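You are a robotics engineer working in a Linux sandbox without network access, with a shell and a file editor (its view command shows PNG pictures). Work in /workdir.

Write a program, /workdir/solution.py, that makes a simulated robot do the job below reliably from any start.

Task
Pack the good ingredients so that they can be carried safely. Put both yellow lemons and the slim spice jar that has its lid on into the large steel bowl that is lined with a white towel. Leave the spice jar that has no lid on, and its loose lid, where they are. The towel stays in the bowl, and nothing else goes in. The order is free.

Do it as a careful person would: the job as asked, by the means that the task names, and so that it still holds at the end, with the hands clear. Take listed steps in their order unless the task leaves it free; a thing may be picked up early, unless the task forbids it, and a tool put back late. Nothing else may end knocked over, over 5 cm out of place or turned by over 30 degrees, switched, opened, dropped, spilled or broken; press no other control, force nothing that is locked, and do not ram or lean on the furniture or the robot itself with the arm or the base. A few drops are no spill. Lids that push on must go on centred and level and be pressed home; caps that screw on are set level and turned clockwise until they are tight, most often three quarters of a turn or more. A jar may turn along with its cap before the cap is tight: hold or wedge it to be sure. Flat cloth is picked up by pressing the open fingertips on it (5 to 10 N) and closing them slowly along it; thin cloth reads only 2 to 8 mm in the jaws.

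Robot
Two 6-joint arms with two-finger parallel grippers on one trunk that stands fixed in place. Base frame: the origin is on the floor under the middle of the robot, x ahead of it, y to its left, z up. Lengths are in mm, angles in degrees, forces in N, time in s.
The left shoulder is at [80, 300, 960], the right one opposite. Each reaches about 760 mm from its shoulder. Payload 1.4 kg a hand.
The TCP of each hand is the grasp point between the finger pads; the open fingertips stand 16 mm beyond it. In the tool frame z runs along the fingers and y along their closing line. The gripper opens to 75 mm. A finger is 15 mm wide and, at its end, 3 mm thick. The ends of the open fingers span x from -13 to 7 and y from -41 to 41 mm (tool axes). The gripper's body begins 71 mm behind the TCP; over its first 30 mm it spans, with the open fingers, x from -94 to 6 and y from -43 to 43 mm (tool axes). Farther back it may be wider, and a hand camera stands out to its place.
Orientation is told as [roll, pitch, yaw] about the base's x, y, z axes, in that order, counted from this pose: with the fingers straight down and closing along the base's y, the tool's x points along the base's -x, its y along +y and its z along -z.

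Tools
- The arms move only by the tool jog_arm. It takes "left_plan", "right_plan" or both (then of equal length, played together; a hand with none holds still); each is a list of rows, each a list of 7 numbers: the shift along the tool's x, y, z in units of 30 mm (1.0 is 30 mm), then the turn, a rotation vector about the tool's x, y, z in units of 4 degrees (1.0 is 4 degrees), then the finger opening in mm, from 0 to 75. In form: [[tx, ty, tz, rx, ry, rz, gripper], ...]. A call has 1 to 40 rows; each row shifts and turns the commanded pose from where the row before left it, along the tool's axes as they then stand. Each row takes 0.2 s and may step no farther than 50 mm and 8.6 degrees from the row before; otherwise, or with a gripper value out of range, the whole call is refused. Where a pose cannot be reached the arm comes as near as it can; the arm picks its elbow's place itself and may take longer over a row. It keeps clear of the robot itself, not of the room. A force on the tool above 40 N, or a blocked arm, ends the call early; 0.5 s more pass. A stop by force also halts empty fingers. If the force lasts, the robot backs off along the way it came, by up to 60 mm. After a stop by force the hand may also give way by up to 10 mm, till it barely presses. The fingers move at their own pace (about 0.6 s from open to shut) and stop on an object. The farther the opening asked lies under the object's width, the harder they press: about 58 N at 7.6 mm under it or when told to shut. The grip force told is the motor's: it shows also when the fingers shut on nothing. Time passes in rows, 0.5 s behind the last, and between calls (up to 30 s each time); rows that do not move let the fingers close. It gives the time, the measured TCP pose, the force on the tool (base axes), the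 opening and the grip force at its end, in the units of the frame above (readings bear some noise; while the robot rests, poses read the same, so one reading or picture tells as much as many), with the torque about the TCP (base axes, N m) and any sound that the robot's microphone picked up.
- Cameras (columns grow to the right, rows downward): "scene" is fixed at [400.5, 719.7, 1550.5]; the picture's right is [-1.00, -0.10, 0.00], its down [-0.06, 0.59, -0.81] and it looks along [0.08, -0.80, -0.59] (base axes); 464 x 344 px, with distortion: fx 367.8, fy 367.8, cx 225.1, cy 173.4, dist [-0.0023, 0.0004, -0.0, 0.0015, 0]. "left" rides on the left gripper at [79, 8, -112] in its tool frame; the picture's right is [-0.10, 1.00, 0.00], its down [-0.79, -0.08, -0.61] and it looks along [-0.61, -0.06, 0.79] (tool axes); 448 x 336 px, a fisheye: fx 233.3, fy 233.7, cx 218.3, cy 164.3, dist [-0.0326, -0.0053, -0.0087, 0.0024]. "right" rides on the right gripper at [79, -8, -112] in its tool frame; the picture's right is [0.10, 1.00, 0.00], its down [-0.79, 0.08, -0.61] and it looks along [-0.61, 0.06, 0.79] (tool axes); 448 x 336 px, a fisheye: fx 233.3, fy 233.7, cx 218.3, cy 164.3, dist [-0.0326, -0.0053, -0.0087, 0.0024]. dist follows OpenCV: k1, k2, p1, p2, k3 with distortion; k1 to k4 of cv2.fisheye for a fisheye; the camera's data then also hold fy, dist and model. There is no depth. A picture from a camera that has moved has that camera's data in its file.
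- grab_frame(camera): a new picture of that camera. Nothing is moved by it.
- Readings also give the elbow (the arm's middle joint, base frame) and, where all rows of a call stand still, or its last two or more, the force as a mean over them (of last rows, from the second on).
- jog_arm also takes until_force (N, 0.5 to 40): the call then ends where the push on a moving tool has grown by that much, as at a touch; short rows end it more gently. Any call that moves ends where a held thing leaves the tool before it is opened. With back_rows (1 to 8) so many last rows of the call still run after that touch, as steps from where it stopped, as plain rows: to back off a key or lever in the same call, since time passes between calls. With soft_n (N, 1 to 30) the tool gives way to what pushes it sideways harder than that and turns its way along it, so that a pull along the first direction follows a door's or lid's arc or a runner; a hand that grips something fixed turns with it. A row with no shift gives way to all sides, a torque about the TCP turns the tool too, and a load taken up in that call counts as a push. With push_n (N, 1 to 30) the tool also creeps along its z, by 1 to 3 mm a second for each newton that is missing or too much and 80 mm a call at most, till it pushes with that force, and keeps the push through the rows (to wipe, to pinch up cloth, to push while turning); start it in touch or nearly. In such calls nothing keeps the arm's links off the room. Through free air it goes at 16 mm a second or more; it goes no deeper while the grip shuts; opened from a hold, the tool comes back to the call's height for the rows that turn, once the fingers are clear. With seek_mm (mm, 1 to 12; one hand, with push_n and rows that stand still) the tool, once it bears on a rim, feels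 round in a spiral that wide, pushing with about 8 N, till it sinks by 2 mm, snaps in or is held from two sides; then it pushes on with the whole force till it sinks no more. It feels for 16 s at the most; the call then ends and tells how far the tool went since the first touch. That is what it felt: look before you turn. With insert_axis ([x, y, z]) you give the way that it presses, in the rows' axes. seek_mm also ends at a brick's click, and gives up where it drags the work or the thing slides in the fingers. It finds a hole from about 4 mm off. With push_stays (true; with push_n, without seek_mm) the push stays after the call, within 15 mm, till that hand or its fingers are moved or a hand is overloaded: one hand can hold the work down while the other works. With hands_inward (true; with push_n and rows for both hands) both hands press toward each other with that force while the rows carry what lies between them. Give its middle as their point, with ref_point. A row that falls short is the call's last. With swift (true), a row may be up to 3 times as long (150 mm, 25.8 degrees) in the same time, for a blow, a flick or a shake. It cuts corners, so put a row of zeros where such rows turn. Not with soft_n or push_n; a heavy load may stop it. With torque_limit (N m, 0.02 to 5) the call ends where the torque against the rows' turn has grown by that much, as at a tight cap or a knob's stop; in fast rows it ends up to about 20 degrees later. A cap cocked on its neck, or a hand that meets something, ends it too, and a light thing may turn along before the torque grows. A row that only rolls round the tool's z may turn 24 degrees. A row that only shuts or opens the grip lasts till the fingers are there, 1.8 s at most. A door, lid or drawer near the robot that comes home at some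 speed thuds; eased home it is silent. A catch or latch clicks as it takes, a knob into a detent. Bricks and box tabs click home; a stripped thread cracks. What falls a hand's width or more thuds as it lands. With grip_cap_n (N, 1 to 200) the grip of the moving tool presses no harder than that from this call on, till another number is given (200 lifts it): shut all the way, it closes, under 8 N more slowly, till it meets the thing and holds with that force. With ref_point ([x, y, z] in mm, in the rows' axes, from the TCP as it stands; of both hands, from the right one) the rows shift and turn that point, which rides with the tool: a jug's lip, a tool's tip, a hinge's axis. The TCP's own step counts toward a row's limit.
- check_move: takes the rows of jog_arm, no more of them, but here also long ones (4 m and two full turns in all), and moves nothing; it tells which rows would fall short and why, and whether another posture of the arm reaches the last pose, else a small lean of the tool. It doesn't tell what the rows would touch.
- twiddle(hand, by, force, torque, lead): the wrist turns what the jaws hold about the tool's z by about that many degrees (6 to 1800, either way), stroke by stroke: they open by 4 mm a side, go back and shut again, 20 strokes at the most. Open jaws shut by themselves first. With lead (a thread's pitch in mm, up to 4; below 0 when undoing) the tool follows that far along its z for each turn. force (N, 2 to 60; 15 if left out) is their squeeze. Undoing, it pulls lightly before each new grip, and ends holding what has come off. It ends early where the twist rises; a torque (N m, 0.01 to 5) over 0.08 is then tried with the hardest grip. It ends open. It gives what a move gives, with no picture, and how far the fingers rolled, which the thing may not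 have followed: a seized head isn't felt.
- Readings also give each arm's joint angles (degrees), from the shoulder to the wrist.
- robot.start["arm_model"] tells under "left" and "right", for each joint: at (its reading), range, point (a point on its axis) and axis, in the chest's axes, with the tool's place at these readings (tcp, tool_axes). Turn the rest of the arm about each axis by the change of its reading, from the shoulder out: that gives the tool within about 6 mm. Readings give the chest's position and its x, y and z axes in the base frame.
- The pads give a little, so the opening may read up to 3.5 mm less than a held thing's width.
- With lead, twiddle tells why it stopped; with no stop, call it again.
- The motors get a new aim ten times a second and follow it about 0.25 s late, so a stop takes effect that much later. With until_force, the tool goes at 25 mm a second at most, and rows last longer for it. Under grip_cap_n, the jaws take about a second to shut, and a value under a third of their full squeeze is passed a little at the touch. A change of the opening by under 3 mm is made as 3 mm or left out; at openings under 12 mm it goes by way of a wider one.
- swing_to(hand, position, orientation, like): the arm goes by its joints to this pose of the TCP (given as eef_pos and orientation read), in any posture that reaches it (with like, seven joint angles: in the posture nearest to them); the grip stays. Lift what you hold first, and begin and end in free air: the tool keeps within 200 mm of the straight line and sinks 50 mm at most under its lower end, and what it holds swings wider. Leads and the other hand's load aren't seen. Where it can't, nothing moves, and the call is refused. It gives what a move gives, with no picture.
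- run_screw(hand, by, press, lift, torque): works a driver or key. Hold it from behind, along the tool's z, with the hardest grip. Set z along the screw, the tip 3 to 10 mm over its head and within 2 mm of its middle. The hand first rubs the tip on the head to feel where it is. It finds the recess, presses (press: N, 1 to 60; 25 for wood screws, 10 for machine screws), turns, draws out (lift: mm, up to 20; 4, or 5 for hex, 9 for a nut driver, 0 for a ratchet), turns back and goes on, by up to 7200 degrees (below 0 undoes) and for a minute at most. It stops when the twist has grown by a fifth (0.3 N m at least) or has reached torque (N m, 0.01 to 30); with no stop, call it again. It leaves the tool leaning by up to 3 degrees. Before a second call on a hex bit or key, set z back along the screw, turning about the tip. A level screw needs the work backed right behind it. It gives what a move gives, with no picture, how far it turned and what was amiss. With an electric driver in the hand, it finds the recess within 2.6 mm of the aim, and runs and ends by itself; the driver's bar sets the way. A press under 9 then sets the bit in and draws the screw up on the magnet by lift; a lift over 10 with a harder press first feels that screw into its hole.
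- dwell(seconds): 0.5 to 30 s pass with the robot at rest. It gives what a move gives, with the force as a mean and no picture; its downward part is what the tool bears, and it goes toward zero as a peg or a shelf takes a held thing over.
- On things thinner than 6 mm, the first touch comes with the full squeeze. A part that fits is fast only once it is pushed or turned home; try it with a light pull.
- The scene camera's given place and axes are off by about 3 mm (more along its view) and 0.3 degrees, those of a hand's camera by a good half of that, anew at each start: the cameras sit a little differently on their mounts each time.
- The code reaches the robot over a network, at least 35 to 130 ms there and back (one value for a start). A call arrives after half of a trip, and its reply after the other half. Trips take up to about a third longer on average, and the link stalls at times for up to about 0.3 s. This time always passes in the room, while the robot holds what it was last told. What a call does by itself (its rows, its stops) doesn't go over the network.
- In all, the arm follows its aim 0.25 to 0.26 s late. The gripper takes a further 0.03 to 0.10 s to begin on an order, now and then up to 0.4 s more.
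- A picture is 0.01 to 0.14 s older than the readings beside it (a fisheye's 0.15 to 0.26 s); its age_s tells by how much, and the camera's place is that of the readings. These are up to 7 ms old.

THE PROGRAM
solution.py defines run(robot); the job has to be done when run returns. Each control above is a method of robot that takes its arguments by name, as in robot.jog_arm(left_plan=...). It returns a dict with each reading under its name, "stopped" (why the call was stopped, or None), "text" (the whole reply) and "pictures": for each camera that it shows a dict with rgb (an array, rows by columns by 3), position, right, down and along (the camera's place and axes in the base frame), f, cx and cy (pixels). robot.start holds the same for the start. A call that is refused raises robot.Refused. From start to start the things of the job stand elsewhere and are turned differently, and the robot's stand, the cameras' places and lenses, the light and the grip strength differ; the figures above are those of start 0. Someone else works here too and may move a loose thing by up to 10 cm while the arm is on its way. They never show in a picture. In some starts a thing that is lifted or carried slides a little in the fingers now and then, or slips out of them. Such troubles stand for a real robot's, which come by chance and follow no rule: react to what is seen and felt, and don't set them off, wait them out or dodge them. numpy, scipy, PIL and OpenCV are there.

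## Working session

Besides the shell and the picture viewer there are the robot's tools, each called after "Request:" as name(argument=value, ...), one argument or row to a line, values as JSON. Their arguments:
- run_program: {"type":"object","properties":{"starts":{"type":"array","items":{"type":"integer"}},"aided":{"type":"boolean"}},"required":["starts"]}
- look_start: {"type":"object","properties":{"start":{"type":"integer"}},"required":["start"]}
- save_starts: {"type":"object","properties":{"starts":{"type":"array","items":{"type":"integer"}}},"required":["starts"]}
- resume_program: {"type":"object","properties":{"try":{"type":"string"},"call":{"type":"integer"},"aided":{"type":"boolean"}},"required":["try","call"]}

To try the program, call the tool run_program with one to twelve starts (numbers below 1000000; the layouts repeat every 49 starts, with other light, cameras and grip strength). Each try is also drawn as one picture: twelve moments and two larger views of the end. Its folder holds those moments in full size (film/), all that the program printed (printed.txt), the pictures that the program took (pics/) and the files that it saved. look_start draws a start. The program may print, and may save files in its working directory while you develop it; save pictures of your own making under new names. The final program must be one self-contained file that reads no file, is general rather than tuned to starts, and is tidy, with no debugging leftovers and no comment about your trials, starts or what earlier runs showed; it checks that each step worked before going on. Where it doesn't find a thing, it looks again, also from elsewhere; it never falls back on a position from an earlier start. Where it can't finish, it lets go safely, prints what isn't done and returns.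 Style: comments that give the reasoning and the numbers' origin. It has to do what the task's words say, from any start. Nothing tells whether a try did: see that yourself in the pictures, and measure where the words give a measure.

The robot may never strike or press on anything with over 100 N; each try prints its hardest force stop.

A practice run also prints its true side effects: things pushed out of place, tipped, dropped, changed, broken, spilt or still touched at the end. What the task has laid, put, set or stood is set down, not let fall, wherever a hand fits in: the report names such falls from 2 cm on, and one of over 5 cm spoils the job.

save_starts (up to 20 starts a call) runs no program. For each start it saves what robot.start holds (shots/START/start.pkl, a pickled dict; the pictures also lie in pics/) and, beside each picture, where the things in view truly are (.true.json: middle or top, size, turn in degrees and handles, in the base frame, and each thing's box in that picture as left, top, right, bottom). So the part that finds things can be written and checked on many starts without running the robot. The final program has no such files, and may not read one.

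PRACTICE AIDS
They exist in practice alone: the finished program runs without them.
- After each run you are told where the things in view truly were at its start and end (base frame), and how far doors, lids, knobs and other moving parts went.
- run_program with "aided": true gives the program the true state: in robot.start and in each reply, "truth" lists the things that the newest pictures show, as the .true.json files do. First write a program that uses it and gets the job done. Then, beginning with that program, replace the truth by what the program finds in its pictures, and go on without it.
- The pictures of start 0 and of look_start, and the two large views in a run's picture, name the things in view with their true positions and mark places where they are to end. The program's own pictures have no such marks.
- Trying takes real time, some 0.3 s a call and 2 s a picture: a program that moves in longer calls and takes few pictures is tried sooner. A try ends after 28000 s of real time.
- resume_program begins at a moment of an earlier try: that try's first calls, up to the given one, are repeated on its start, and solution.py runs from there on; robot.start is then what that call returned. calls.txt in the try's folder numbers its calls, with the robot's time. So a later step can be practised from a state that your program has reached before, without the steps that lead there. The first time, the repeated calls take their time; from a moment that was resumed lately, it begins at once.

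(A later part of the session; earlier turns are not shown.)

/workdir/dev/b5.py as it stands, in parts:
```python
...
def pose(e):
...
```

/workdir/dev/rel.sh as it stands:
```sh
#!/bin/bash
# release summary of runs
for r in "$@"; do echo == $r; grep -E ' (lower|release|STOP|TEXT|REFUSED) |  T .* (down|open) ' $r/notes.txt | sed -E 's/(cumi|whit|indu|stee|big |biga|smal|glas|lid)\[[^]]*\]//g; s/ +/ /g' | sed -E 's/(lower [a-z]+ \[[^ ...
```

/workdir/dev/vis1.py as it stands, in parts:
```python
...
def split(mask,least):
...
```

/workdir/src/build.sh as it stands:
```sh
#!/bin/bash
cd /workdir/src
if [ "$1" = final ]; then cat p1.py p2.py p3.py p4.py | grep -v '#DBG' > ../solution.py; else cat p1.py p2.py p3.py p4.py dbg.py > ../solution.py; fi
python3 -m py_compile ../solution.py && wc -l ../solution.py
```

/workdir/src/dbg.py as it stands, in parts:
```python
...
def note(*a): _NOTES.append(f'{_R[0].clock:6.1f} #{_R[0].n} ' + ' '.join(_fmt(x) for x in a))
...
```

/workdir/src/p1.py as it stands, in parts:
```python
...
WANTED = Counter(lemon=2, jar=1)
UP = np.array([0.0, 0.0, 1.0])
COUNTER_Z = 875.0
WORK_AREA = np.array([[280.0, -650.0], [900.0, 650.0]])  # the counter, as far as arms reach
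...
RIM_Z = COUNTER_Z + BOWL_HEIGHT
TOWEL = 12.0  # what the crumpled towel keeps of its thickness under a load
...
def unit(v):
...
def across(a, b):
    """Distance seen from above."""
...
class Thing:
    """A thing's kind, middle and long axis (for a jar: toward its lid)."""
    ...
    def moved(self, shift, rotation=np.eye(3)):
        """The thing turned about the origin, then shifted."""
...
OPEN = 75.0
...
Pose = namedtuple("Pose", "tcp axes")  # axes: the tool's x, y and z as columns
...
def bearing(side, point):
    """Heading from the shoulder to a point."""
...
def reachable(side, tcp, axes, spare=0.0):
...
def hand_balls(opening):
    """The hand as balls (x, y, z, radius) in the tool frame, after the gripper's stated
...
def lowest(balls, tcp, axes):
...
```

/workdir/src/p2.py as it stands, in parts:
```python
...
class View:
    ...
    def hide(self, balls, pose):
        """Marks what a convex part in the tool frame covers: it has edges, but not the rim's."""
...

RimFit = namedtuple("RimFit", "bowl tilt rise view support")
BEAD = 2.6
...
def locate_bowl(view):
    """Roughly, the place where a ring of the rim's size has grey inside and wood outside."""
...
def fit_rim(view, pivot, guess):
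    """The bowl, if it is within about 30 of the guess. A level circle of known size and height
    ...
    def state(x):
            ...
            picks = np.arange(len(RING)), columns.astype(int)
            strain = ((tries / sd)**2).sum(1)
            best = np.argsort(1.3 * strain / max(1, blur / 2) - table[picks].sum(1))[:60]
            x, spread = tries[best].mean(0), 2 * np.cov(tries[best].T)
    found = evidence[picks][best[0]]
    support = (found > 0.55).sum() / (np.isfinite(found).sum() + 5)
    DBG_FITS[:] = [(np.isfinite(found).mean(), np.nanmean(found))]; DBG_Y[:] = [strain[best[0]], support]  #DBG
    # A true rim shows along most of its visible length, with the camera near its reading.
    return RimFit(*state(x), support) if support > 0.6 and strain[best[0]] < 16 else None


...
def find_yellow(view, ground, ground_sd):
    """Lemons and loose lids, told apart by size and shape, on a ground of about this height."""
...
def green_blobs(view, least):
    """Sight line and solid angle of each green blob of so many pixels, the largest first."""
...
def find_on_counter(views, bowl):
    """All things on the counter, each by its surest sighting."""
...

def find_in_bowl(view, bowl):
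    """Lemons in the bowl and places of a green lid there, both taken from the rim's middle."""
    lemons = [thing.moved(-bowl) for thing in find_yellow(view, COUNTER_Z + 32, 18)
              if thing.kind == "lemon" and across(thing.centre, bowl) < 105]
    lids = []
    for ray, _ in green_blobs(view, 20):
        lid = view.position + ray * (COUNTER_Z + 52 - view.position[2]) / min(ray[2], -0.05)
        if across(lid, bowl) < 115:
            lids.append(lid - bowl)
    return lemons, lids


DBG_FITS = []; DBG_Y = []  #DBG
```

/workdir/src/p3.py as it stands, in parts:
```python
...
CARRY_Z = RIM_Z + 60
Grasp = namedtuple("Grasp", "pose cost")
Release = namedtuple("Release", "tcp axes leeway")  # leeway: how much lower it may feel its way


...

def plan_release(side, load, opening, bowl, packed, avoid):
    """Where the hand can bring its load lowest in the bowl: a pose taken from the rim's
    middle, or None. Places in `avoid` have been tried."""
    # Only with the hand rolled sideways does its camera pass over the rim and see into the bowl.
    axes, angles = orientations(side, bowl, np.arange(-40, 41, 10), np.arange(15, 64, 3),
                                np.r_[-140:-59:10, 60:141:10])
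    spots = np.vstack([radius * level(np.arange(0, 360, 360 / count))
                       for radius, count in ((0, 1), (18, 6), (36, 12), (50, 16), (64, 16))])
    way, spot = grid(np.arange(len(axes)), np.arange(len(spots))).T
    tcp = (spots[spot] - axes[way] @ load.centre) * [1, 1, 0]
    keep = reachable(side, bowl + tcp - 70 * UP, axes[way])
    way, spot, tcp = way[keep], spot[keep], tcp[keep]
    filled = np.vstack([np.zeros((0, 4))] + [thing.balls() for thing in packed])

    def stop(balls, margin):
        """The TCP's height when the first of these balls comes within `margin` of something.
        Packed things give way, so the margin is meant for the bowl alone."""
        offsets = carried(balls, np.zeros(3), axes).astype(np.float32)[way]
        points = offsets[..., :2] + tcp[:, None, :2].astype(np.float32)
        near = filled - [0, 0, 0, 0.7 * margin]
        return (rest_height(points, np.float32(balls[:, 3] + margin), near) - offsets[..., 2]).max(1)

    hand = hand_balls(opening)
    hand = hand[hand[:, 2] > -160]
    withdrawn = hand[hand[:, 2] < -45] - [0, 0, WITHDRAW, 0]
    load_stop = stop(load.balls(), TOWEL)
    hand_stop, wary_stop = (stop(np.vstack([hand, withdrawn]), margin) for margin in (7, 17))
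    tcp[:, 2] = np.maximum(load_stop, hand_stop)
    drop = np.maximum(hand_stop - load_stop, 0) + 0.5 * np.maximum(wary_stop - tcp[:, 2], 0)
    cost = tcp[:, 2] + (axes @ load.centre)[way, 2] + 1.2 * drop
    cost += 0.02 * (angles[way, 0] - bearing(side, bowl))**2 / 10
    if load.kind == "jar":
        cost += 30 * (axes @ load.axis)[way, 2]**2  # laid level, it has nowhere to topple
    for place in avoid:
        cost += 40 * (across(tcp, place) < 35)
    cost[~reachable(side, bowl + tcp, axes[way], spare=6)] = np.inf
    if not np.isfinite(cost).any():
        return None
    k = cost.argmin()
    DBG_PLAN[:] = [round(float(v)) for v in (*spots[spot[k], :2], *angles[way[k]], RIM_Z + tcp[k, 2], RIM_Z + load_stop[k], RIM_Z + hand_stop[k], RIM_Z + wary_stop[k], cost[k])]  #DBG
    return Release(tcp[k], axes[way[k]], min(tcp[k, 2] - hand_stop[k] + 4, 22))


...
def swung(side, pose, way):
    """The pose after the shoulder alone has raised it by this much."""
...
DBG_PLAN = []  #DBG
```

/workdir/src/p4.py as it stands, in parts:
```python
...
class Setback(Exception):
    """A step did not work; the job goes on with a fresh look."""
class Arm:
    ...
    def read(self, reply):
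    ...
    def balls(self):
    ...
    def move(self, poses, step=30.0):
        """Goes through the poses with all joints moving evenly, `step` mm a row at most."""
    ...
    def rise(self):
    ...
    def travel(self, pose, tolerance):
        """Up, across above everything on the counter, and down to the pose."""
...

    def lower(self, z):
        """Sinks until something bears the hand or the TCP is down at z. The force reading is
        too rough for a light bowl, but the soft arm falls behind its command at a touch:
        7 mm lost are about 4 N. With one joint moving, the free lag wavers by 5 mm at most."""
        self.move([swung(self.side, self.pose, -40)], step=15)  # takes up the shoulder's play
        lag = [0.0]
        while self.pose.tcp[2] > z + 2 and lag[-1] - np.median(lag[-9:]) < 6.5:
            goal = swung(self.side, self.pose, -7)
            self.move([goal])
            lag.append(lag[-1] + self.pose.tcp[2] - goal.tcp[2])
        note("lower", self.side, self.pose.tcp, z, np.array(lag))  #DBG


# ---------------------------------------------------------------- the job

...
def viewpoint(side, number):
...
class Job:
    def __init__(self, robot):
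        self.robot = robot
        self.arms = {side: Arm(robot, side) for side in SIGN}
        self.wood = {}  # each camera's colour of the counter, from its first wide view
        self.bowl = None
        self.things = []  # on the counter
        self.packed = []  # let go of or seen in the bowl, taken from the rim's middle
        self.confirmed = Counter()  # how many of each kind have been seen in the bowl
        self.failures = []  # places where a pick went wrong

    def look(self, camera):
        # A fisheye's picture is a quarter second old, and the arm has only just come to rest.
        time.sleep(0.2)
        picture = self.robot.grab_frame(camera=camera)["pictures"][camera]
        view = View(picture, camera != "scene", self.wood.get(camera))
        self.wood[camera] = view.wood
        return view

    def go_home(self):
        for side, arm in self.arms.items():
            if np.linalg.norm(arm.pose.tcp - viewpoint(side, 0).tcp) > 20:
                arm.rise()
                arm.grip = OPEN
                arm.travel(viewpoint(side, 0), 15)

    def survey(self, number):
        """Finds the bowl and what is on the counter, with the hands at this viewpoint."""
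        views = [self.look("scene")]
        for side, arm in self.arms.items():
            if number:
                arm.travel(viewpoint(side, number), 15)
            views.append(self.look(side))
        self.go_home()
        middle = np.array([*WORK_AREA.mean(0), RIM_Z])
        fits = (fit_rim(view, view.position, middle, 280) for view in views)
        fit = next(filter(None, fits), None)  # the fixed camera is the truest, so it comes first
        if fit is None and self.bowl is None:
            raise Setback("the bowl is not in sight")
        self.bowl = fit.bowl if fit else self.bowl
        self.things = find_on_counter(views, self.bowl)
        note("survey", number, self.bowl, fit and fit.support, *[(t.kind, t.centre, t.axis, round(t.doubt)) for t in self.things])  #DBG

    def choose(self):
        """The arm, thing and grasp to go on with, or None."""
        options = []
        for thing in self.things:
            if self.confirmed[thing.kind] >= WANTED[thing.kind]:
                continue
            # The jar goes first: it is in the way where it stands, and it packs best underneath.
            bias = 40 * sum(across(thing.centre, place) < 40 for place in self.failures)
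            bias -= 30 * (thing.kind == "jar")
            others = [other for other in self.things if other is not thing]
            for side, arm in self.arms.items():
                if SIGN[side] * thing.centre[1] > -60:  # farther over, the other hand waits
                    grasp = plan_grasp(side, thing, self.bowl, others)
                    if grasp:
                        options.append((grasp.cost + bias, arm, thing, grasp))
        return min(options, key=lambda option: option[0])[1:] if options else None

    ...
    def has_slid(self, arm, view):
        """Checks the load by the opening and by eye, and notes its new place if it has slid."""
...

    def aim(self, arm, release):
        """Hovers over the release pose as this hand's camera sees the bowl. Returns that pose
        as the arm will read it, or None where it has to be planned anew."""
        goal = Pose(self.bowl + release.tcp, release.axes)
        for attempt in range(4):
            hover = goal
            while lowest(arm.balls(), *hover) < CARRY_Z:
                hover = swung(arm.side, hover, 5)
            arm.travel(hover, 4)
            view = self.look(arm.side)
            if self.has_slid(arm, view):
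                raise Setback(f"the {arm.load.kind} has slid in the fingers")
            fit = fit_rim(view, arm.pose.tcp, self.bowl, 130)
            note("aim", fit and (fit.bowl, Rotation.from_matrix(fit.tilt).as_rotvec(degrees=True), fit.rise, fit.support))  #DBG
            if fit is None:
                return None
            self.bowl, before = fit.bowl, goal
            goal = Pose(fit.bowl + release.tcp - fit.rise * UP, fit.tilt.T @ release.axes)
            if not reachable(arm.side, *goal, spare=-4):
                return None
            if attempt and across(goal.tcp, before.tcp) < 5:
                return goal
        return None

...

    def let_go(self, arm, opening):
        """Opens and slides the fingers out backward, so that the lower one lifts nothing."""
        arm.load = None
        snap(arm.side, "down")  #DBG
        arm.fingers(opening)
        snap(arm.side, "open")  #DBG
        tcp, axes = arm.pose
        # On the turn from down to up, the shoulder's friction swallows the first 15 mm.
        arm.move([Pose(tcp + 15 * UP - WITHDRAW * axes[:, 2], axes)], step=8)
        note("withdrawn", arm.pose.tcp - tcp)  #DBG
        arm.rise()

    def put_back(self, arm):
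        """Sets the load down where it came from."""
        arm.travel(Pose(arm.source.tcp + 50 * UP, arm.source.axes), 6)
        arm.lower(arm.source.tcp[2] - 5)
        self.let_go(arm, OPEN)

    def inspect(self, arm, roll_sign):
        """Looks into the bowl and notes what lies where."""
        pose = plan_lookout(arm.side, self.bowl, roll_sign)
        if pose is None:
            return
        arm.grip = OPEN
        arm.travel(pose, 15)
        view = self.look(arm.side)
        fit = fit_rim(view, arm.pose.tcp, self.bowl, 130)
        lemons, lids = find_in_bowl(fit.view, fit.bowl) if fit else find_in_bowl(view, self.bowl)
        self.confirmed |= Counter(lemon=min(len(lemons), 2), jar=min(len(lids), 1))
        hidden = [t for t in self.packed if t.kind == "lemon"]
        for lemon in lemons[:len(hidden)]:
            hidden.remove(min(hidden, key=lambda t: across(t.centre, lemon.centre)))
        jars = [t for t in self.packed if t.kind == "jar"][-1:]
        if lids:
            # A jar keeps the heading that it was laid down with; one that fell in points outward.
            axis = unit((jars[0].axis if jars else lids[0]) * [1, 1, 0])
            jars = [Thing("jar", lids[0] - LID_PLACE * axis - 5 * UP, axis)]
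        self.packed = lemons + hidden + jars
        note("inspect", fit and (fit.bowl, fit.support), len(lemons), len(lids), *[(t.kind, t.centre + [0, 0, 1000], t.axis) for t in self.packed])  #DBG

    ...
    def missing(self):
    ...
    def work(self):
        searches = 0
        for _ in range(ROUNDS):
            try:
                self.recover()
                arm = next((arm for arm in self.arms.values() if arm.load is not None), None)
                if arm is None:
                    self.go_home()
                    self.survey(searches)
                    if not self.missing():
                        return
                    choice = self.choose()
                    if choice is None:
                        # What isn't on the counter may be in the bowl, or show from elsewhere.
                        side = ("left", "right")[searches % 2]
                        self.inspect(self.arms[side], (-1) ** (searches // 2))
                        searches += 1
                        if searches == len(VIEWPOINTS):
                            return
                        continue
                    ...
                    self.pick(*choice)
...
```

```bash
cd /workdir/src; python3 - <<'EOF'
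p2=open('p2.py').read()
a=p2.index('def find_in_bowl'); b=p2.index('DBG_FITS = []')
p2=p2[:a]+'''def find_in_bowl(view, bowl):
    """Lemons in the bowl and places of a green lid there, both taken from the rim's middle."""
    def sighted_at(ray, z):
        return view.position + ray * (z - view.position[2]) / min(ray[2], -0.05) - bowl

    # Size tells a lemon's height but poorly; on the towel and the wall its middle is 55 up or more.
    lemons = [Thing("lemon", sighted_at(unit(seen.centre - view.position),
                                        max(seen.centre[2], COUNTER_Z + 55)), seen.axis)
              for seen in find_yellow(view, COUNTER_Z + 32, 18)
              if seen.kind == "lemon" and across(seen.centre, bowl) < 105]
    lids = [sighted_at(ray, COUNTER_Z + 46) for ray, _ in green_blobs(view, 20)]
    return lemons, [lid for lid in lids if np.hypot(*lid[:2]) < 115]


'''+p2[b:]
open('p2.py','w').write(p2)

p3=open('p3.py').read()
p3=p3.replace('''Release = namedtuple("Release", "tcp axes leeway")  # leeway: how much lower it may feel its way
''','''# Taken from the rim's middle. leeway: how much lower the hand may feel its way.
Release = namedtuple("Release", "tcp axes leeway load")
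''')
p3=p3.replace('''def plan_release(side, load, opening, bowl, packed, avoid):
    """Where the hand can bring its load lowest in the bowl: a pose taken from the rim's
    middle, or None. Places in `avoid` have been tried."""''','''def as_read(fit, tcp, axes):
    """The pose that the arm reads when its hand truly is at this place from the rim's middle."""
    return Pose(fit.bowl + tcp - fit.rise * UP, fit.tilt.T @ axes)


def plan_release(side, load, opening, fit, packed, blocked):
    """Where the hand can bring its load lowest in the bowl, or None. `blocked` are places
    of the load's middle below which it did not get."""
    bowl = fit.bowl''')
p3=p3.replace('''    keep = reachable(side, bowl + tcp - 70 * UP, axes[way])''','''    keep = reachable(side, *as_read(fit, tcp - 70 * UP, axes[way]))''')
p3=p3.replace('''    load_stop = stop(load.balls(), TOWEL)
''','''    load_stop, below_tcp = stop(load.balls(), TOWEL), -(axes @ load.centre)[way, 2]
    for place in blocked:
        near = across(spots[spot], place) < 28
        load_stop[near] = np.maximum(load_stop, place[2] + below_tcp)[near]
''')
p3=p3.replace('''    cost = tcp[:, 2] + (axes @ load.centre)[way, 2] + 1.2 * drop
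    cost += 0.02 * (angles[way, 0] - bearing(side, bowl))**2 / 10''','''    cost = tcp[:, 2] - below_tcp + 1.2 * drop + 0.002 * (angles[way, 0] - bearing(side, bowl))**2''')
p3=p3.replace('''    for place in avoid:
        cost += 40 * (across(tcp, place) < 35)
    cost[~reachable(side, bowl + tcp, axes[way], spare=6)] = np.inf''','''    cost[~reachable(side, *as_read(fit, tcp, axes[way]), spare=4)] = np.inf''')
p3=p3.replace('''    return Release(tcp[k], axes[way[k]], min(tcp[k, 2] - hand_stop[k] + 4, 22))''','''    return Release(tcp[k], axes[way[k]], min(tcp[k, 2] - hand_stop[k] + 4, 22),
                   load.moved(tcp[k], axes[way[k]]))''')
open('p3.py','w').write(p3)

p4=open('p4.py').read()
a=p4.index('    def lower(self, z):'); b=p4.index('# ---------------------------------------------------------------- the job')
p4=p4[:a]+'''    def lower(self, expected, lowest_z):
        """Sinks until something bears the hand or the TCP is down at lowest_z. The force reading
        is too rough for a light bowl, but the soft arm falls behind its command at a touch, by
        2 mm for each newton. With one joint moving, the free lag wavers by up to 6 mm; so above
        the expected height it takes twice that, which also nudges a lemon out of the way."""
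        self.move([swung(self.side, self.pose, -40)], step=15)  # takes up the shoulder's play
        lag = [0.0]
        while self.pose.tcp[2] > lowest_z + 2:
            goal = swung(self.side, self.pose, -7)
            self.move([goal])
            lag.append(lag[-1] + self.pose.tcp[2] - goal.tcp[2])
            if lag[-1] - np.median(lag[-11:]) > (12 if self.pose.tcp[2] > expected + 6 else 6.5):
                break
        note("lower", self.side, self.pose.tcp, expected, lowest_z, np.array(lag))  #DBG


'''+p4[b:]
p4=p4.replace('''        self.wood[camera] = view.wood
        return view
''','''        self.wood[camera] = view.wood
        if camera != "scene":
            arm = self.arms[camera]
            hand = hand_balls(arm.opening)
            view.hide(hand[hand[:, 2] > -95], arm.pose)
            if arm.load is not None:
                view.hide(arm.load.balls(), arm.pose)
        return view

    def find_bowl(self, views):
        """Notes where the bowl stands. The fixed camera is the truest, so it comes first."""
        for view in views:
            fit = fit_rim(view, view.position, locate_bowl(view))
            note("bowl", fit and fit.bowl, DBG_Y[:2])  #DBG
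            if fit:
                self.bowl = fit.bowl
                return
        if self.bowl is None:
            raise Setback("the bowl is not in sight")
''')
a=p4.index('        middle = np.array([*WORK_AREA.mean(0), RIM_Z])'); b=p4.index('        self.things = find_on_counter(views, self.bowl)')
p4=p4[:a]+'        self.find_bowl(views)\n'+p4[b:]
p4=p4.replace('note("survey", number, self.bowl, fit and fit.support,','note("survey", number,')
a=p4.index('    def aim(self, arm, release):'); b=p4.index('    def let_go(self')
p4=p4[:a]+'''    def aim(self, arm, release, fit):
        """Hovers over the release pose as this hand's camera sees the bowl, until two looks agree.
        Returns the last fit of the rim (None if it didn't show) and whether they did."""
        goal = as_read(fit, release.tcp, release.axes)
        for attempt in range(4):
            hover = goal
            while lowest(arm.balls(), *hover) < CARRY_Z:
                hover = swung(arm.side, hover, 5)
            arm.travel(hover, 4)
            view = self.look(arm.side)
            if self.has_slid(arm, view):
                return fit, False
            fit = fit_rim(view, arm.pose.tcp, fit.bowl)
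            note("aim", fit and (fit.bowl, Rotation.from_matrix(fit.tilt).as_rotvec(degrees=True), fit.rise), DBG_Y[:2])  #DBG
            if fit is None:
                break
            before, goal = goal, as_read(fit, release.tcp, release.axes)
            if not reachable(arm.side, *goal, spare=-4):
                break
            if attempt and across(goal.tcp, before.tcp) < 4 + attempt:
                return fit, True
        return fit, False

    def place(self, arm):
        """Sets the load down in the bowl and draws the hand out; tells whether it did."""
        blocked, fit = [], None
        opening = min(OPEN, arm.opening + 18)
        for attempt in range(7):
            # Until the camera has told better: a loaded hand hangs about 10 lower than it reads.
            fit = fit or RimFit(self.bowl, np.eye(3), -10.0, None)
            release = plan_release(arm.side, arm.load, opening, fit, self.packed, blocked)
            note("release", DBG_PLAN)  #DBG
            if release is None:
                return False
            fit, steady = self.aim(arm, release, fit)
            if fit is None:
                # Either the bowl has been moved, or too little of it shows from there.
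                before = self.bowl
                arm.travel(viewpoint(arm.side, 0), 15)
                self.find_bowl([self.look("scene"), self.look(arm.side)])
                if across(self.bowl, before) < 12:
                    blocked.append(release.load.centre + 30 * UP)
            if not steady:
                continue
            height = as_read(fit, release.tcp, release.axes).tcp[2]
            arm.lower(height, height - release.leeway)
            short = arm.pose.tcp[2] - height
            load = release.load.moved(short * UP)
            if short > 12 and attempt < 5:
                # It bears on something, from which it would roll down. Is there a lower place?
                blocked.append(load.centre)
                other = plan_release(arm.side, arm.load, opening, fit, self.packed, blocked)
                note("short", short, load.centre, DBG_PLAN)  #DBG
                if other and other.load.centre[2] < load.centre[2] - 10:
                    arm.rise()
                    continue
            if load.centre[2] > -5:
                raise Setback(f"the {load.kind} did not get below the rim")
            self.bowl = fit.bowl
            self.packed.append(load)
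            self.let_go(arm, opening)
            return True
        return False

'''+p4[b:]
p4=p4.replace('''        arm.lower(arm.source.tcp[2] - 5)''','''        arm.lower(arm.source.tcp[2] + 30, arm.source.tcp[2] - 5)''')
p4=p4.replace('''        view = self.look(arm.side)
        fit = fit_rim(view, arm.pose.tcp, self.bowl, 130)
        lemons, lids = find_in_bowl(fit.view, fit.bowl) if fit else find_in_bowl(view, self.bowl)
        self.confirmed |= Counter(lemon=min(len(lemons), 2), jar=min(len(lids), 1))
''','''        fit = fit_rim(self.look(arm.side), arm.pose.tcp, self.bowl)
        if fit is None:
            raise Setback("the bowl is no longer where it was seen")
        lemons, lids = find_in_bowl(fit.view, fit.bowl)
        self.seen = Counter(lemon=len(lemons), jar=len(lids)) & WANTED
        self.confirmed |= self.seen
''')
p4=p4.replace('note("inspect", fit and (fit.bowl, fit.support),','note("inspect", fit.bowl,')
p4=p4.replace('''        self.confirmed = Counter()  # how many of each kind have been seen in the bowl
''','''        # How many of each kind were seen in the bowl: at the last look, and at any look.
        self.seen, self.confirmed = Counter(), Counter()
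''')
p4=p4.replace("if self.confirmed[thing.kind] >= WANTED[thing.kind]:","if self.seen[thing.kind] >= WANTED[thing.kind]:")
p4=p4.replace('''                    if not self.missing():
                        return
                    choice = self.choose()
''','''                    choice = self.choose()
                    if choice is None and not self.missing():
                        return
''')
open('p4.py','w').write(p4)
p2=open('p2.py').read()
p2=p2.replace('"bowl tilt rise view support")','"bowl tilt rise view")').replace("RimFit(*state(x), support)","RimFit(*state(x))")
open('p2.py','w').write(p2)
EOF
./build.sh; cd ../dev; sed -i 's/ (lower|release|STOP/ (lower|release|short|STOP/; s/(lower \[a-z\]+ \\\[\[^\]\]\*\\\] \[0-9.\]+)/(lower [a-z]+ \\[[^]]*\\] [0-9.]+ [0-9.]+)/' rel.sh; cat rel.sh
cat > st.py <<'EOF'
# short statistics per run: true heights at release and at rest, replans
import sys,glob,re,pickle,numpy as np
H=[]
for g in sys.argv[1:]:
  for r in sorted(glob.glob('/workdir/runs/'+g),key=lambda r:(r.split('_')[0],int(r.split('start')[1]))):
    N=open(r+'/notes.txt').read().split('\n'); L=pickle.load(open(r+'/log.pkl','rb')); s=''
    cnt=lambda w:sum((' '+w+' ') in l and '  T ' not in l for l in N)
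    for i,e in enumerate(L):
        if e['tag']=='down' and e['truth']:
            tcp=np.array(e['read'][e['cam']+'_eef_pos']); th=lambda e:[t for t in e['truth'] or [] if t['name'] in('lemon','oregano jar')]
            t=min(th(e),key=lambda t:np.linalg.norm(t['centre']-tcp)); c=np.array(t['centre'])
            later=[x for x in L[i+1:] if x['tag']=='inspect'][:1] or L[i+1:i+2]
            old=[np.array(u['centre']) for u in th(e) if u is not t]
            us=[u for u in th(later[0]) if u['name']==t['name']]
            u=max(us,key=lambda u:min([np.linalg.norm(u['centre']-o) for o in old]+[200])-0.2*np.linalg.norm(u['centre']-c))
            s+=f" {t['name'][0]}{e['cam'][0].upper()} {c[2]:.0f}-{c[2]-u['centre'][2]:.0f}"; H.append((c[2],c[2]-u['centre'][2],t['name']=='lemon'))
    b=[l for l in N if ' bowl ' in l and '  T ' not in l][:1]
    print(r.split('/')[-1].ljust(14),b and ' '.join(re.findall(r'[-\d.]+',b[0].split('bowl')[1])[:2]).ljust(12),s.ljust(36),'plans',cnt('release'),'short',cnt('short'),'aims',cnt('aim'),'None',sum('aim None' in l for l in N),'sights',cnt('sight'),'reach?',sum('out of reach' in l for l in N))
H=np.array(H)
for k,n in((1,'lemon'),(0,'jar')):
    h=H[H[:,2]==k]; print(n,'height',np.percentile(h[:,0],[50,90,100]).round(),'drop',np.percentile(h[:,1],[50,90,100]).round())
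EOF
python3 st.py '008_*' '009_*' | tail -2
```

```text
1300 ../solution.py
#!/bin/bash
# release summary of runs
for r in "$@"; do echo == $r; grep -E ' (lower|release|short|STOP|TEXT|REFUSED) |  T .* (down|open) ' $r/notes.txt | sed -E 's/(cumi|whit|indu|stee|big |biga|smal|glas|lid)\[[^]]*\]//g; s/ +/ /g' | sed -E 's/(lower [a-z]+ \[[^]]*\] [0-9.]+ [0-9.]+) \[.* ([-0-9.]+ [-0-9.]+ [-0-9.]+ [-0-9.]+) ?\]/\1 ... \2/' | cut -c1-130; done
lemon height [948. 972. 993.] drop [16. 41. 49.]
jar height [944. 952. 958.] drop [20. 29. 29.]
```

Request:
run_program(
  starts=[2,4,9,10,11,13,14,15,17,18,19,20],
  aided=true,
)

```text
start 2: the program ran to its end; ended at 136 s after 107 calls; force stops 0; side effects: none; picture: runs/010_start2/film.png
truly, at the start (base frame, mm): oregano jar middle [483.0, 331.0, 925.0], turned -154.0 degrees; steel bowl top [630.0, 50.0, 879.0], turned -90.0 degrees; lemon middle [697.0, 318.0, 903.0]; lemon middle [542.0, -224.0, 903.0]; lid middle [483.0, 331.0, 969.0], turned -154.0 degrees; lid middle [750.0, -230.0, 884.0], turned -90.0 degrees; cumin jar middle [770.0, -150.0, 925.0], turned -90.0 degrees; white dish towel middle [626.0, 49.0, 919.0], its own corners [[582.0, 92.0, 892.0], [597.0, -3.0, 890.0], [688.0, 20.0, 919.0], [675.0, 128.0, 956.0]], 20% lying open; steel mixing bowl middle [630.0, 50.0, 937.0], turned -90.0 degrees
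truly, at the end (base frame, mm): oregano jar middle [658.0, 37.0, 918.0], turned 124.0 degrees; lemon middle [697.0, 318.0, 903.0]; lemon middle [655.0, 105.0, 931.0]; steel mixing bowl middle [631.0, 51.0, 937.0], turned -91.0 degrees; white dish towel middle [616.0, 50.0, 906.0], its own corners [[585.0, 90.0, 889.0], [593.0, -2.0, 892.0], [689.0, 8.0, 905.0], [626.0, 122.0, 915.0]], 22% lying open
Done: both lemons and the closed jar were seen in the bowl.
calls 107 clock 134 pics 26

start 4: the program ran to its end; ended at 212 s after 170 calls; force stops 0; side effects: none; picture: runs/010_start4/film.png
truly, at the start (base frame, mm): oregano jar middle [492.0, 296.0, 925.0], turned 48.0 degrees; steel bowl top [630.0, 0.0, 879.0], turned -90.0 degrees; lemon middle [652.0, 306.0, 903.0]; lemon middle [563.0, -303.0, 903.0]; lid middle [492.0, 296.0, 969.0], turned 48.0 degrees; lid middle [750.0, -280.0, 884.0], turned -90.0 degrees; white dish towel middle [626.0, -1.0, 919.0], its own corners [[582.0, 42.0, 892.0], [597.0, -53.0, 890.0], [688.0, -30.0, 919.0], [675.0, 78.0, 956.0]], 20% lying open; steel mixing bowl middle [630.0, 0.0, 937.0], turned -90.0 degrees; cumin jar middle [770.0, -200.0, 925.0], turned -90.0 degrees
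truly, at the end (base frame, mm): oregano jar middle [656.0, -15.0, 918.0], turned -66.0 degrees; lemon middle [625.0, -66.0, 934.0]; lemon middle [636.0, 62.0, 928.0]
Done: both lemons and the closed jar were seen in the bowl.
calls 170 clock 211 pics 38

start 9: the program ran to its end; ended at 202 s after 176 calls; force stops 0; side effects: none; picture: runs/010_start9/film.png
truly, at the start (base frame, mm): oregano jar middle [526.0, 284.0, 925.0], turned 72.0 degrees; steel bowl top [630.0, 50.0, 879.0], turned -90.0 degrees; lemon middle [696.0, 280.0, 903.0]; lemon middle [499.0, -301.0, 903.0]; lid middle [750.0, -230.0, 884.0], turned -90.0 degrees; lid middle [526.0, 284.0, 969.0], turned 72.0 degrees; cumin jar middle [770.0, -150.0, 925.0], turned -90.0 degrees; white dish towel middle [626.0, 49.0, 919.0], its own corners [[582.0, 92.0, 892.0], [597.0, -3.0, 890.0], [688.0, 20.0, 919.0], [675.0, 128.0, 956.0]], 20% lying open; steel mixing bowl middle [630.0, 50.0, 937.0], turned -90.0 degrees
truly, at the end (base frame, mm): oregano jar middle [678.0, 50.0, 921.0], turned -168.0 degrees; lemon middle [629.0, 3.0, 931.0]; lemon middle [613.0, 106.0, 928.0]; steel mixing bowl middle [630.0, 50.0, 937.0], turned -90.0 degrees
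Done: both lemons and the closed jar were seen in the bowl.
calls 176 clock 201 pics 39

start 10: the program ran to its end; ended at 223 s after 185 calls; force stops 0; side effects: none; picture: runs/010_start10/film.png
truly, at the start (base frame, mm): oregano jar middle [530.0, 266.0, 925.0], turned -31.0 degrees; lemon middle [651.0, 253.0, 903.0]; lemon middle [554.0, -299.0, 903.0]; lid middle [530.0, 266.0, 969.0], turned -31.0 degrees; lid middle [750.0, -280.0, 884.0], turned -90.0 degrees; white dish towel middle [626.0, -1.0, 919.0], its own corners [[582.0, 42.0, 892.0], [597.0, -53.0, 890.0], [688.0, -30.0, 919.0], [675.0, 78.0, 956.0]], 20% lying open; steel mixing bowl middle [630.0, 0.0, 937.0], turned -90.0 degrees; cumin jar middle [770.0, -200.0, 925.0], turned -90.0 degrees
truly, at the end (base frame, mm): oregano jar middle [665.0, -19.0, 925.0], turned 118.0 degrees; lemon middle [653.0, 49.0, 924.0]; lemon middle [605.0, 11.0, 930.0]; lid middle [628.0, -43.0, 923.0], turned 118.0 degrees
Done: both lemons and the closed jar were seen in the bowl.
calls 185 clock 223 pics 44

start 11: the program ran to its end; ended at 233 s after 192 calls; force stops 0; side effects: none; picture: runs/010_start11/film.png
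truly, at the start (base frame, mm): oregano jar middle [456.0, 279.0, 925.0], turned 107.0 degrees; lemon middle [570.0, 308.0, 903.0]; lemon middle [454.0, -270.0, 903.0]; lid middle [456.0, 279.0, 969.0], turned 107.0 degrees; white dish towel middle [576.0, 49.0, 919.0], its own corners [[532.0, 92.0, 892.0], [547.0, -3.0, 890.0], [638.0, 20.0, 919.0], [625.0, 128.0, 956.0]], 20% lying open; steel mixing bowl middle [580.0, 50.0, 937.0], turned -90.0 degrees; lid middle [700.0, -230.0, 884.0], turned -90.0 degrees; cumin jar middle [720.0, -150.0, 925.0], turned -90.0 degrees
truly, at the end (base frame, mm): oregano jar middle [636.0, 34.0, 927.0], turned -10.0 degrees; lemon middle [576.0, 8.0, 924.0]; lemon middle [580.0, 97.0, 924.0]; steel mixing bowl middle [580.0, 50.0, 937.0], turned -90.0 degrees; white dish towel middle [569.0, 48.0, 903.0], its own corners [[520.0, 90.0, 901.0], [538.0, 4.0, 888.0], [645.0, 20.0, 908.0], [581.0, 125.0, 902.0]], 20% lying open
Setback: the left arm was stopped: stopped in row 10 (left hand): the held thing left the tool; the commanded pose is now the measured one
Done: both lemons and the closed jar were seen in the bowl.
calls 192 clock 232 pics 44

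start 13: the program ran to its end; ended at 199 s after 166 calls; force stops 0; side effects: none; picture: runs/010_start13/film.png
truly, at the start (base frame, mm): oregano jar middle [539.0, 316.0, 925.0], turned 31.0 degrees; lemon middle [668.0, 264.0, 903.0]; lemon middle [488.0, -263.0, 903.0]; lid middle [539.0, 316.0, 969.0], turned 31.0 degrees; white dish towel middle [576.0, 49.0, 919.0], its own corners [[532.0, 92.0, 892.0], [547.0, -3.0, 890.0], [638.0, 20.0, 919.0], [625.0, 128.0, 956.0]], 20% lying open; steel mixing bowl middle [580.0, 50.0, 937.0], turned -90.0 degrees; lid middle [700.0, -230.0, 884.0], turned -90.0 degrees; cumin jar middle [720.0, -150.0, 925.0], turned -90.0 degrees
truly, at the end (base frame, mm): oregano jar middle [602.0, 45.0, 919.0], turned -70.0 degrees; lemon middle [514.0, 28.0, 942.0]; lemon middle [569.0, 107.0, 930.0]; steel mixing bowl middle [580.0, 50.0, 937.0], turned -90.0 degrees; lid middle [560.0, 30.0, 918.0], turned -70.0 degrees; white dish towel middle [575.0, 48.0, 901.0], its own corners [[529.0, 81.0, 889.0], [550.0, -4.0, 889.0], [641.0, 14.0, 913.0], [576.0, 127.0, 906.0]], 21% lying open
Done: both lemons and the closed jar were seen in the bowl.
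calls 166 clock 198 pics 38

start 14: the program ran to its end; ended at 248 s after 230 calls; force stops 0; side effects: none; picture: runs/010_start14/film.png
truly, at the start (base frame, mm): oregano jar middle [494.0, 159.0, 925.0], turned -100.0 degrees; lemon middle [691.0, 188.0, 903.0]; lemon middle [585.0, -328.0, 903.0]; lid middle [494.0, 159.0, 969.0], turned -100.0 degrees; white dish towel middle [626.0, -51.0, 919.0], its own corners [[582.0, -8.0, 892.0], [597.0, -103.0, 890.0], [688.0, -80.0, 919.0], [675.0, 28.0, 956.0]], 20% lying open; steel mixing bowl middle [630.0, -50.0, 937.0], turned -90.0 degrees; lid middle [750.0, -330.0, 884.0], turned -90.0 degrees; cumin jar middle [770.0, -250.0, 925.0], turned -90.0 degrees
truly, at the end (base frame, mm): oregano jar middle [664.0, -81.0, 919.0], turned 132.0 degrees; lemon middle [589.0, -96.0, 941.0]; lemon middle [638.0, -5.0, 930.0]; steel mixing bowl middle [632.0, -51.0, 937.0], turned -91.0 degrees
Done: both lemons and the closed jar were seen in the bowl.
calls 230 clock 247 pics 42

start 15: the program ran to its end; ended at 194 s after 169 calls; force stops 0; side effects: none; picture: runs/010_start15/film.png
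truly, at the start (base frame, mm): oregano jar middle [529.0, 289.0, 925.0], turned -138.0 degrees; lemon middle [640.0, 251.0, 903.0]; lemon middle [606.0, -343.0, 903.0]; lid middle [529.0, 289.0, 969.0], turned -138.0 degrees; lid middle [700.0, -280.0, 884.0], turned -90.0 degrees; white dish towel middle [576.0, -1.0, 919.0], its own corners [[532.0, 42.0, 892.0], [547.0, -53.0, 890.0], [638.0, -30.0, 919.0], [625.0, 78.0, 956.0]], 20% lying open; steel mixing bowl middle [580.0, 0.0, 937.0], turned -90.0 degrees; cumin jar middle [720.0, -200.0, 925.0], turned -90.0 degrees
truly, at the end (base frame, mm): oregano jar middle [610.0, 3.0, 923.0], turned 119.0 degrees; steel bowl top [580.0, 1.0, 879.0], turned -91.0 degrees; lemon middle [575.0, -68.0, 941.0]; lemon middle [584.0, 61.0, 926.0]; lid middle [571.0, -18.0, 918.0], turned 119.0 degrees; lid middle [700.0, -280.0, 884.0], turned -90.0 degrees; steel mixing bowl middle [580.0, 1.0, 937.0], turned -91.0 degrees
Done: both lemons and the closed jar were seen in the bowl.
calls 169 clock 193 pics 38

start 17: the program ran to its end; ended at 203 s after 165 calls; force stops 0; side effects: none; picture: runs/010_start17/film.png
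truly, at the start (base frame, mm): oregano jar middle [442.0, 245.0, 925.0], turned 158.0 degrees; steel bowl top [580.0, 0.0, 879.0], turned -90.0 degrees; lemon middle [626.0, 253.0, 903.0]; lemon middle [538.0, -358.0, 903.0]; lid middle [442.0, 245.0, 969.0], turned 158.0 degrees; lid middle [700.0, -280.0, 884.0], turned -90.0 degrees; white dish towel middle [576.0, -1.0, 919.0], its own corners [[532.0, 42.0, 892.0], [547.0, -53.0, 890.0], [638.0, -30.0, 919.0], [625.0, 78.0, 956.0]], 20% lying open; steel mixing bowl middle [580.0, 0.0, 937.0], turned -90.0 degrees; cumin jar middle [720.0, -200.0, 925.0], turned -90.0 degrees
truly, at the end (base frame, mm): oregano jar middle [608.0, -12.0, 921.0], turned 136.0 degrees; lemon middle [607.0, 52.0, 928.0]; lemon middle [540.0, 40.0, 937.0]; lid middle [569.0, -34.0, 918.0], turned 136.0 degrees
Done: both lemons and the closed jar were seen in the bowl.
calls 165 clock 202 pics 38

start 18: the program ran to its end; ended at 197 s after 168 calls; force stops 0; side effects: none; picture: runs/010_start18/film.png
truly, at the start (base frame, mm): oregano jar middle [562.0, 280.0, 925.0], turned -84.0 degrees; lemon middle [572.0, 157.0, 903.0]; lemon middle [573.0, -380.0, 903.0]; lid middle [562.0, 280.0, 969.0], turned -84.0 degrees; white dish towel middle [576.0, -51.0, 919.0], its own corners [[532.0, -8.0, 892.0], [547.0, -103.0, 890.0], [638.0, -80.0, 919.0], [625.0, 28.0, 956.0]], 20% lying open; steel mixing bowl middle [580.0, -50.0, 937.0], turned -90.0 degrees; lid middle [700.0, -330.0, 884.0], turned -90.0 degrees; cumin jar middle [720.0, -250.0, 925.0], turned -90.0 degrees
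truly, at the end (base frame, mm): lemon middle [527.0, -72.0, 932.0]; lemon middle [584.0, 16.0, 932.0]; steel mixing bowl middle [580.0, -50.0, 937.0], turned -90.0 degrees; white dish towel middle [575.0, -46.0, 902.0], its own corners [[538.0, -13.0, 890.0], [549.0, -99.0, 886.0], [643.0, -81.0, 917.0], [586.0, 24.0, 902.0]], 21% lying open; lid middle [700.0, -330.0, 884.0], turned -90.0 degrees; lid middle [584.0, -23.0, 921.0], turned -11.0 degrees; cumin jar middle [720.0, -250.0, 925.0], turned -90.0 degrees
Done: both lemons and the closed jar were seen in the bowl.
calls 168 clock 196 pics 39

start 19: the program ran to its end; ended at 215 s after 175 calls; force stops 0; side effects: none; picture: runs/010_start19/film.png
truly, at the start (base frame, mm): oregano jar middle [449.0, 339.0, 925.0], turned -87.0 degrees; steel bowl top [580.0, 0.0, 879.0], turned -90.0 degrees; lemon middle [576.0, 355.0, 903.0]; lemon middle [486.0, -302.0, 903.0]; lid middle [449.0, 339.0, 969.0], turned -87.0 degrees; white dish towel middle [576.0, -1.0, 919.0], its own corners [[532.0, 42.0, 892.0], [547.0, -53.0, 890.0], [638.0, -30.0, 919.0], [625.0, 78.0, 956.0]], 20% lying open; steel mixing bowl middle [580.0, 0.0, 937.0], turned -90.0 degrees; cumin jar middle [720.0, -200.0, 925.0], turned -90.0 degrees
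truly, at the end (base frame, mm): oregano jar middle [596.0, -11.0, 919.0], turned 104.0 degrees; lemon middle [582.0, -68.0, 934.0]; lemon middle [569.0, 56.0, 928.0]; lid middle [700.0, -280.0, 884.0], turned -90.0 degrees
Done: both lemons and the closed jar were seen in the bowl.
calls 175 clock 214 pics 38

start 20: the program ran to its end; ended at 189 s after 166 calls; force stops 0; side effects: none; picture: runs/010_start20/film.png
truly, at the start (base frame, mm): oregano jar middle [483.0, 287.0, 925.0], turned 60.0 degrees; steel bowl top [580.0, 0.0, 879.0], turned -90.0 degrees; lemon middle [634.0, 338.0, 903.0]; lemon middle [615.0, -341.0, 903.0]; lid middle [483.0, 287.0, 969.0], turned 60.0 degrees; lid middle [700.0, -280.0, 884.0], turned -90.0 degrees; white dish towel middle [576.0, -1.0, 919.0], its own corners [[532.0, 42.0, 892.0], [547.0, -53.0, 890.0], [638.0, -30.0, 919.0], [625.0, 78.0, 956.0]], 20% lying open; steel mixing bowl middle [580.0, 0.0, 937.0], turned -90.0 degrees; cumin jar middle [720.0, -200.0, 925.0], turned -90.0 degrees
truly, at the end (base frame, mm): oregano jar middle [606.0, -13.0, 919.0], turned -68.0 degrees; lemon middle [610.0, 54.0, 930.0]; lemon middle [550.0, 38.0, 937.0]; lid middle [566.0, -30.0, 913.0], turned -68.0 degrees; lid middle [700.0, -280.0, 884.0], turned -90.0 degrees; steel mixing bowl middle [580.0, 0.0, 937.0], turned -91.0 degrees
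Done: both lemons and the closed jar were seen in the bowl.
calls 166 clock 188 pics 38
```

```bash
cd /workdir; python3 dev/st.py '010_*'; grep -E ' (inspect|survey) ' runs/010_start2/notes.txt | grep -v '  T ' | cut -c1-250; cd dev; python3 v6.py m 010_start2 inspect && echo ok
```

```text
010_start2     632.1 47.     oL 949-30 lR 954-23                 plans 2 short 0 aims 4 None 0 sights 5 reach? 0
010_start4     634.2 -0.2    oL 951-30 lR 939-11 lL 957-23       plans 3 short 2 aims 6 None 0 sights 8 reach? 2
010_start9     627.2 41.1    oL 948-26 lR 941-12 lL 955-24       plans 3 short 0 aims 6 None 0 sights 9 reach? 0
010_start10    629.6 -1.     oL 944-18 lL 941-17 lR 959-29       plans 3 short 0 aims 8 None 0 sights 8 reach? 0
010_start11    583.7 45.     lR 934-9 lL 930-5 oL 953-26         plans 3 short 0 aims 7 None 0 sights 10 reach? 0
010_start13    578.7 51.7    oL 932-12 lR 940-8 lL 952-10        plans 3 short 1 aims 6 None 0 sights 8 reach? 0
010_start14    632.1 -56.5   oL 957-35 lR 935-4 lL 973-32        plans 5 short 2 aims 10 None 0 sights 8 reach? 0
010_start15    588.5 -9.8    oL 941-16 lR 940-14 lL 955-14       plans 3 short 0 aims 6 None 0 sights 8 reach? 0
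010_start17    586.6 4.8     oL 948-27 lL 938-8 lR 951-14        plans 3 short 0 aims 6 None 0 sights 8 reach? 0
010_start18    1.09 0.45     oL 940-21 lR 953-20 lL 956-24       plans 3 short 0 aims 6 None 0 sights 9 reach? 0
010_start19    580.1 0.4     oL 937-16 lR 935-7 lL 954-20        plans 3 short 0 aims 6 None 0 sights 8 reach? 0
010_start20    588.5 -5.7    oL 947-27 lL 939-8 lR 954-17        plans 3 short 0 aims 6 None 0 sights 8 reach? 0
lemon height [951. 957. 973.] drop [14. 24. 32.]
jar height [948. 953. 957.] drop [26. 30. 35.]
  10.2 #7 survey 0 (jar [486.8 327.9 924.9] [0. 0. 1.] 40) (lemon [ 544.9 -228.5  904.2] [-0.8  0.6  0. ] 20) (loose lid [ 752.6 -239.2  884.2] [0. 0. 1.] 20) (lemon [700.3 312.8 904.7] [-0.1  1.   0. ] 24) (open jar [ 760.7 -136.   915.1] [0. 0. 1.]
  62.8 #50 inspect [ 619.5   44.6 1000. ] 0 1 (jar [ 29.8 -12.6 916. ] [-0.9 -0.5  0. ])
  67.9 #54 survey 0 (lemon [ 545.  -228.6  904.3] [-0.7  0.7  0. ] 20) (loose lid [ 752.3 -238.9  884.3] [0. 0. 1.] 21) (lemon [700.1 312.6 904.7] [0. 1. 0.] 23) (open jar [ 755.1 -137.1  918.1] [0. 0. 1.] 55)
 128.7 #103 inspect [ 626.9   54.7 1000. ] 2 1 (lemon [ 23.5  55.6 931.7] [-0.4  0.9  0. ]) (lemon [ 13.8  97.6 930. ] [0.7 0.7 0. ]) (jar [ 27.5 -12.2 916. ] [-0.9 -0.5  0. ])
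 134.5 #107 survey 0 (loose lid [ 752.2 -238.7  884.2] [0. 0. 1.] 20) (lemon [700.1 312.8 904.8] [0.1 1.  0. ] 24) (open jar [ 757.1 -138.2  916.4] [0. 0. 1.] 55)
ok
```

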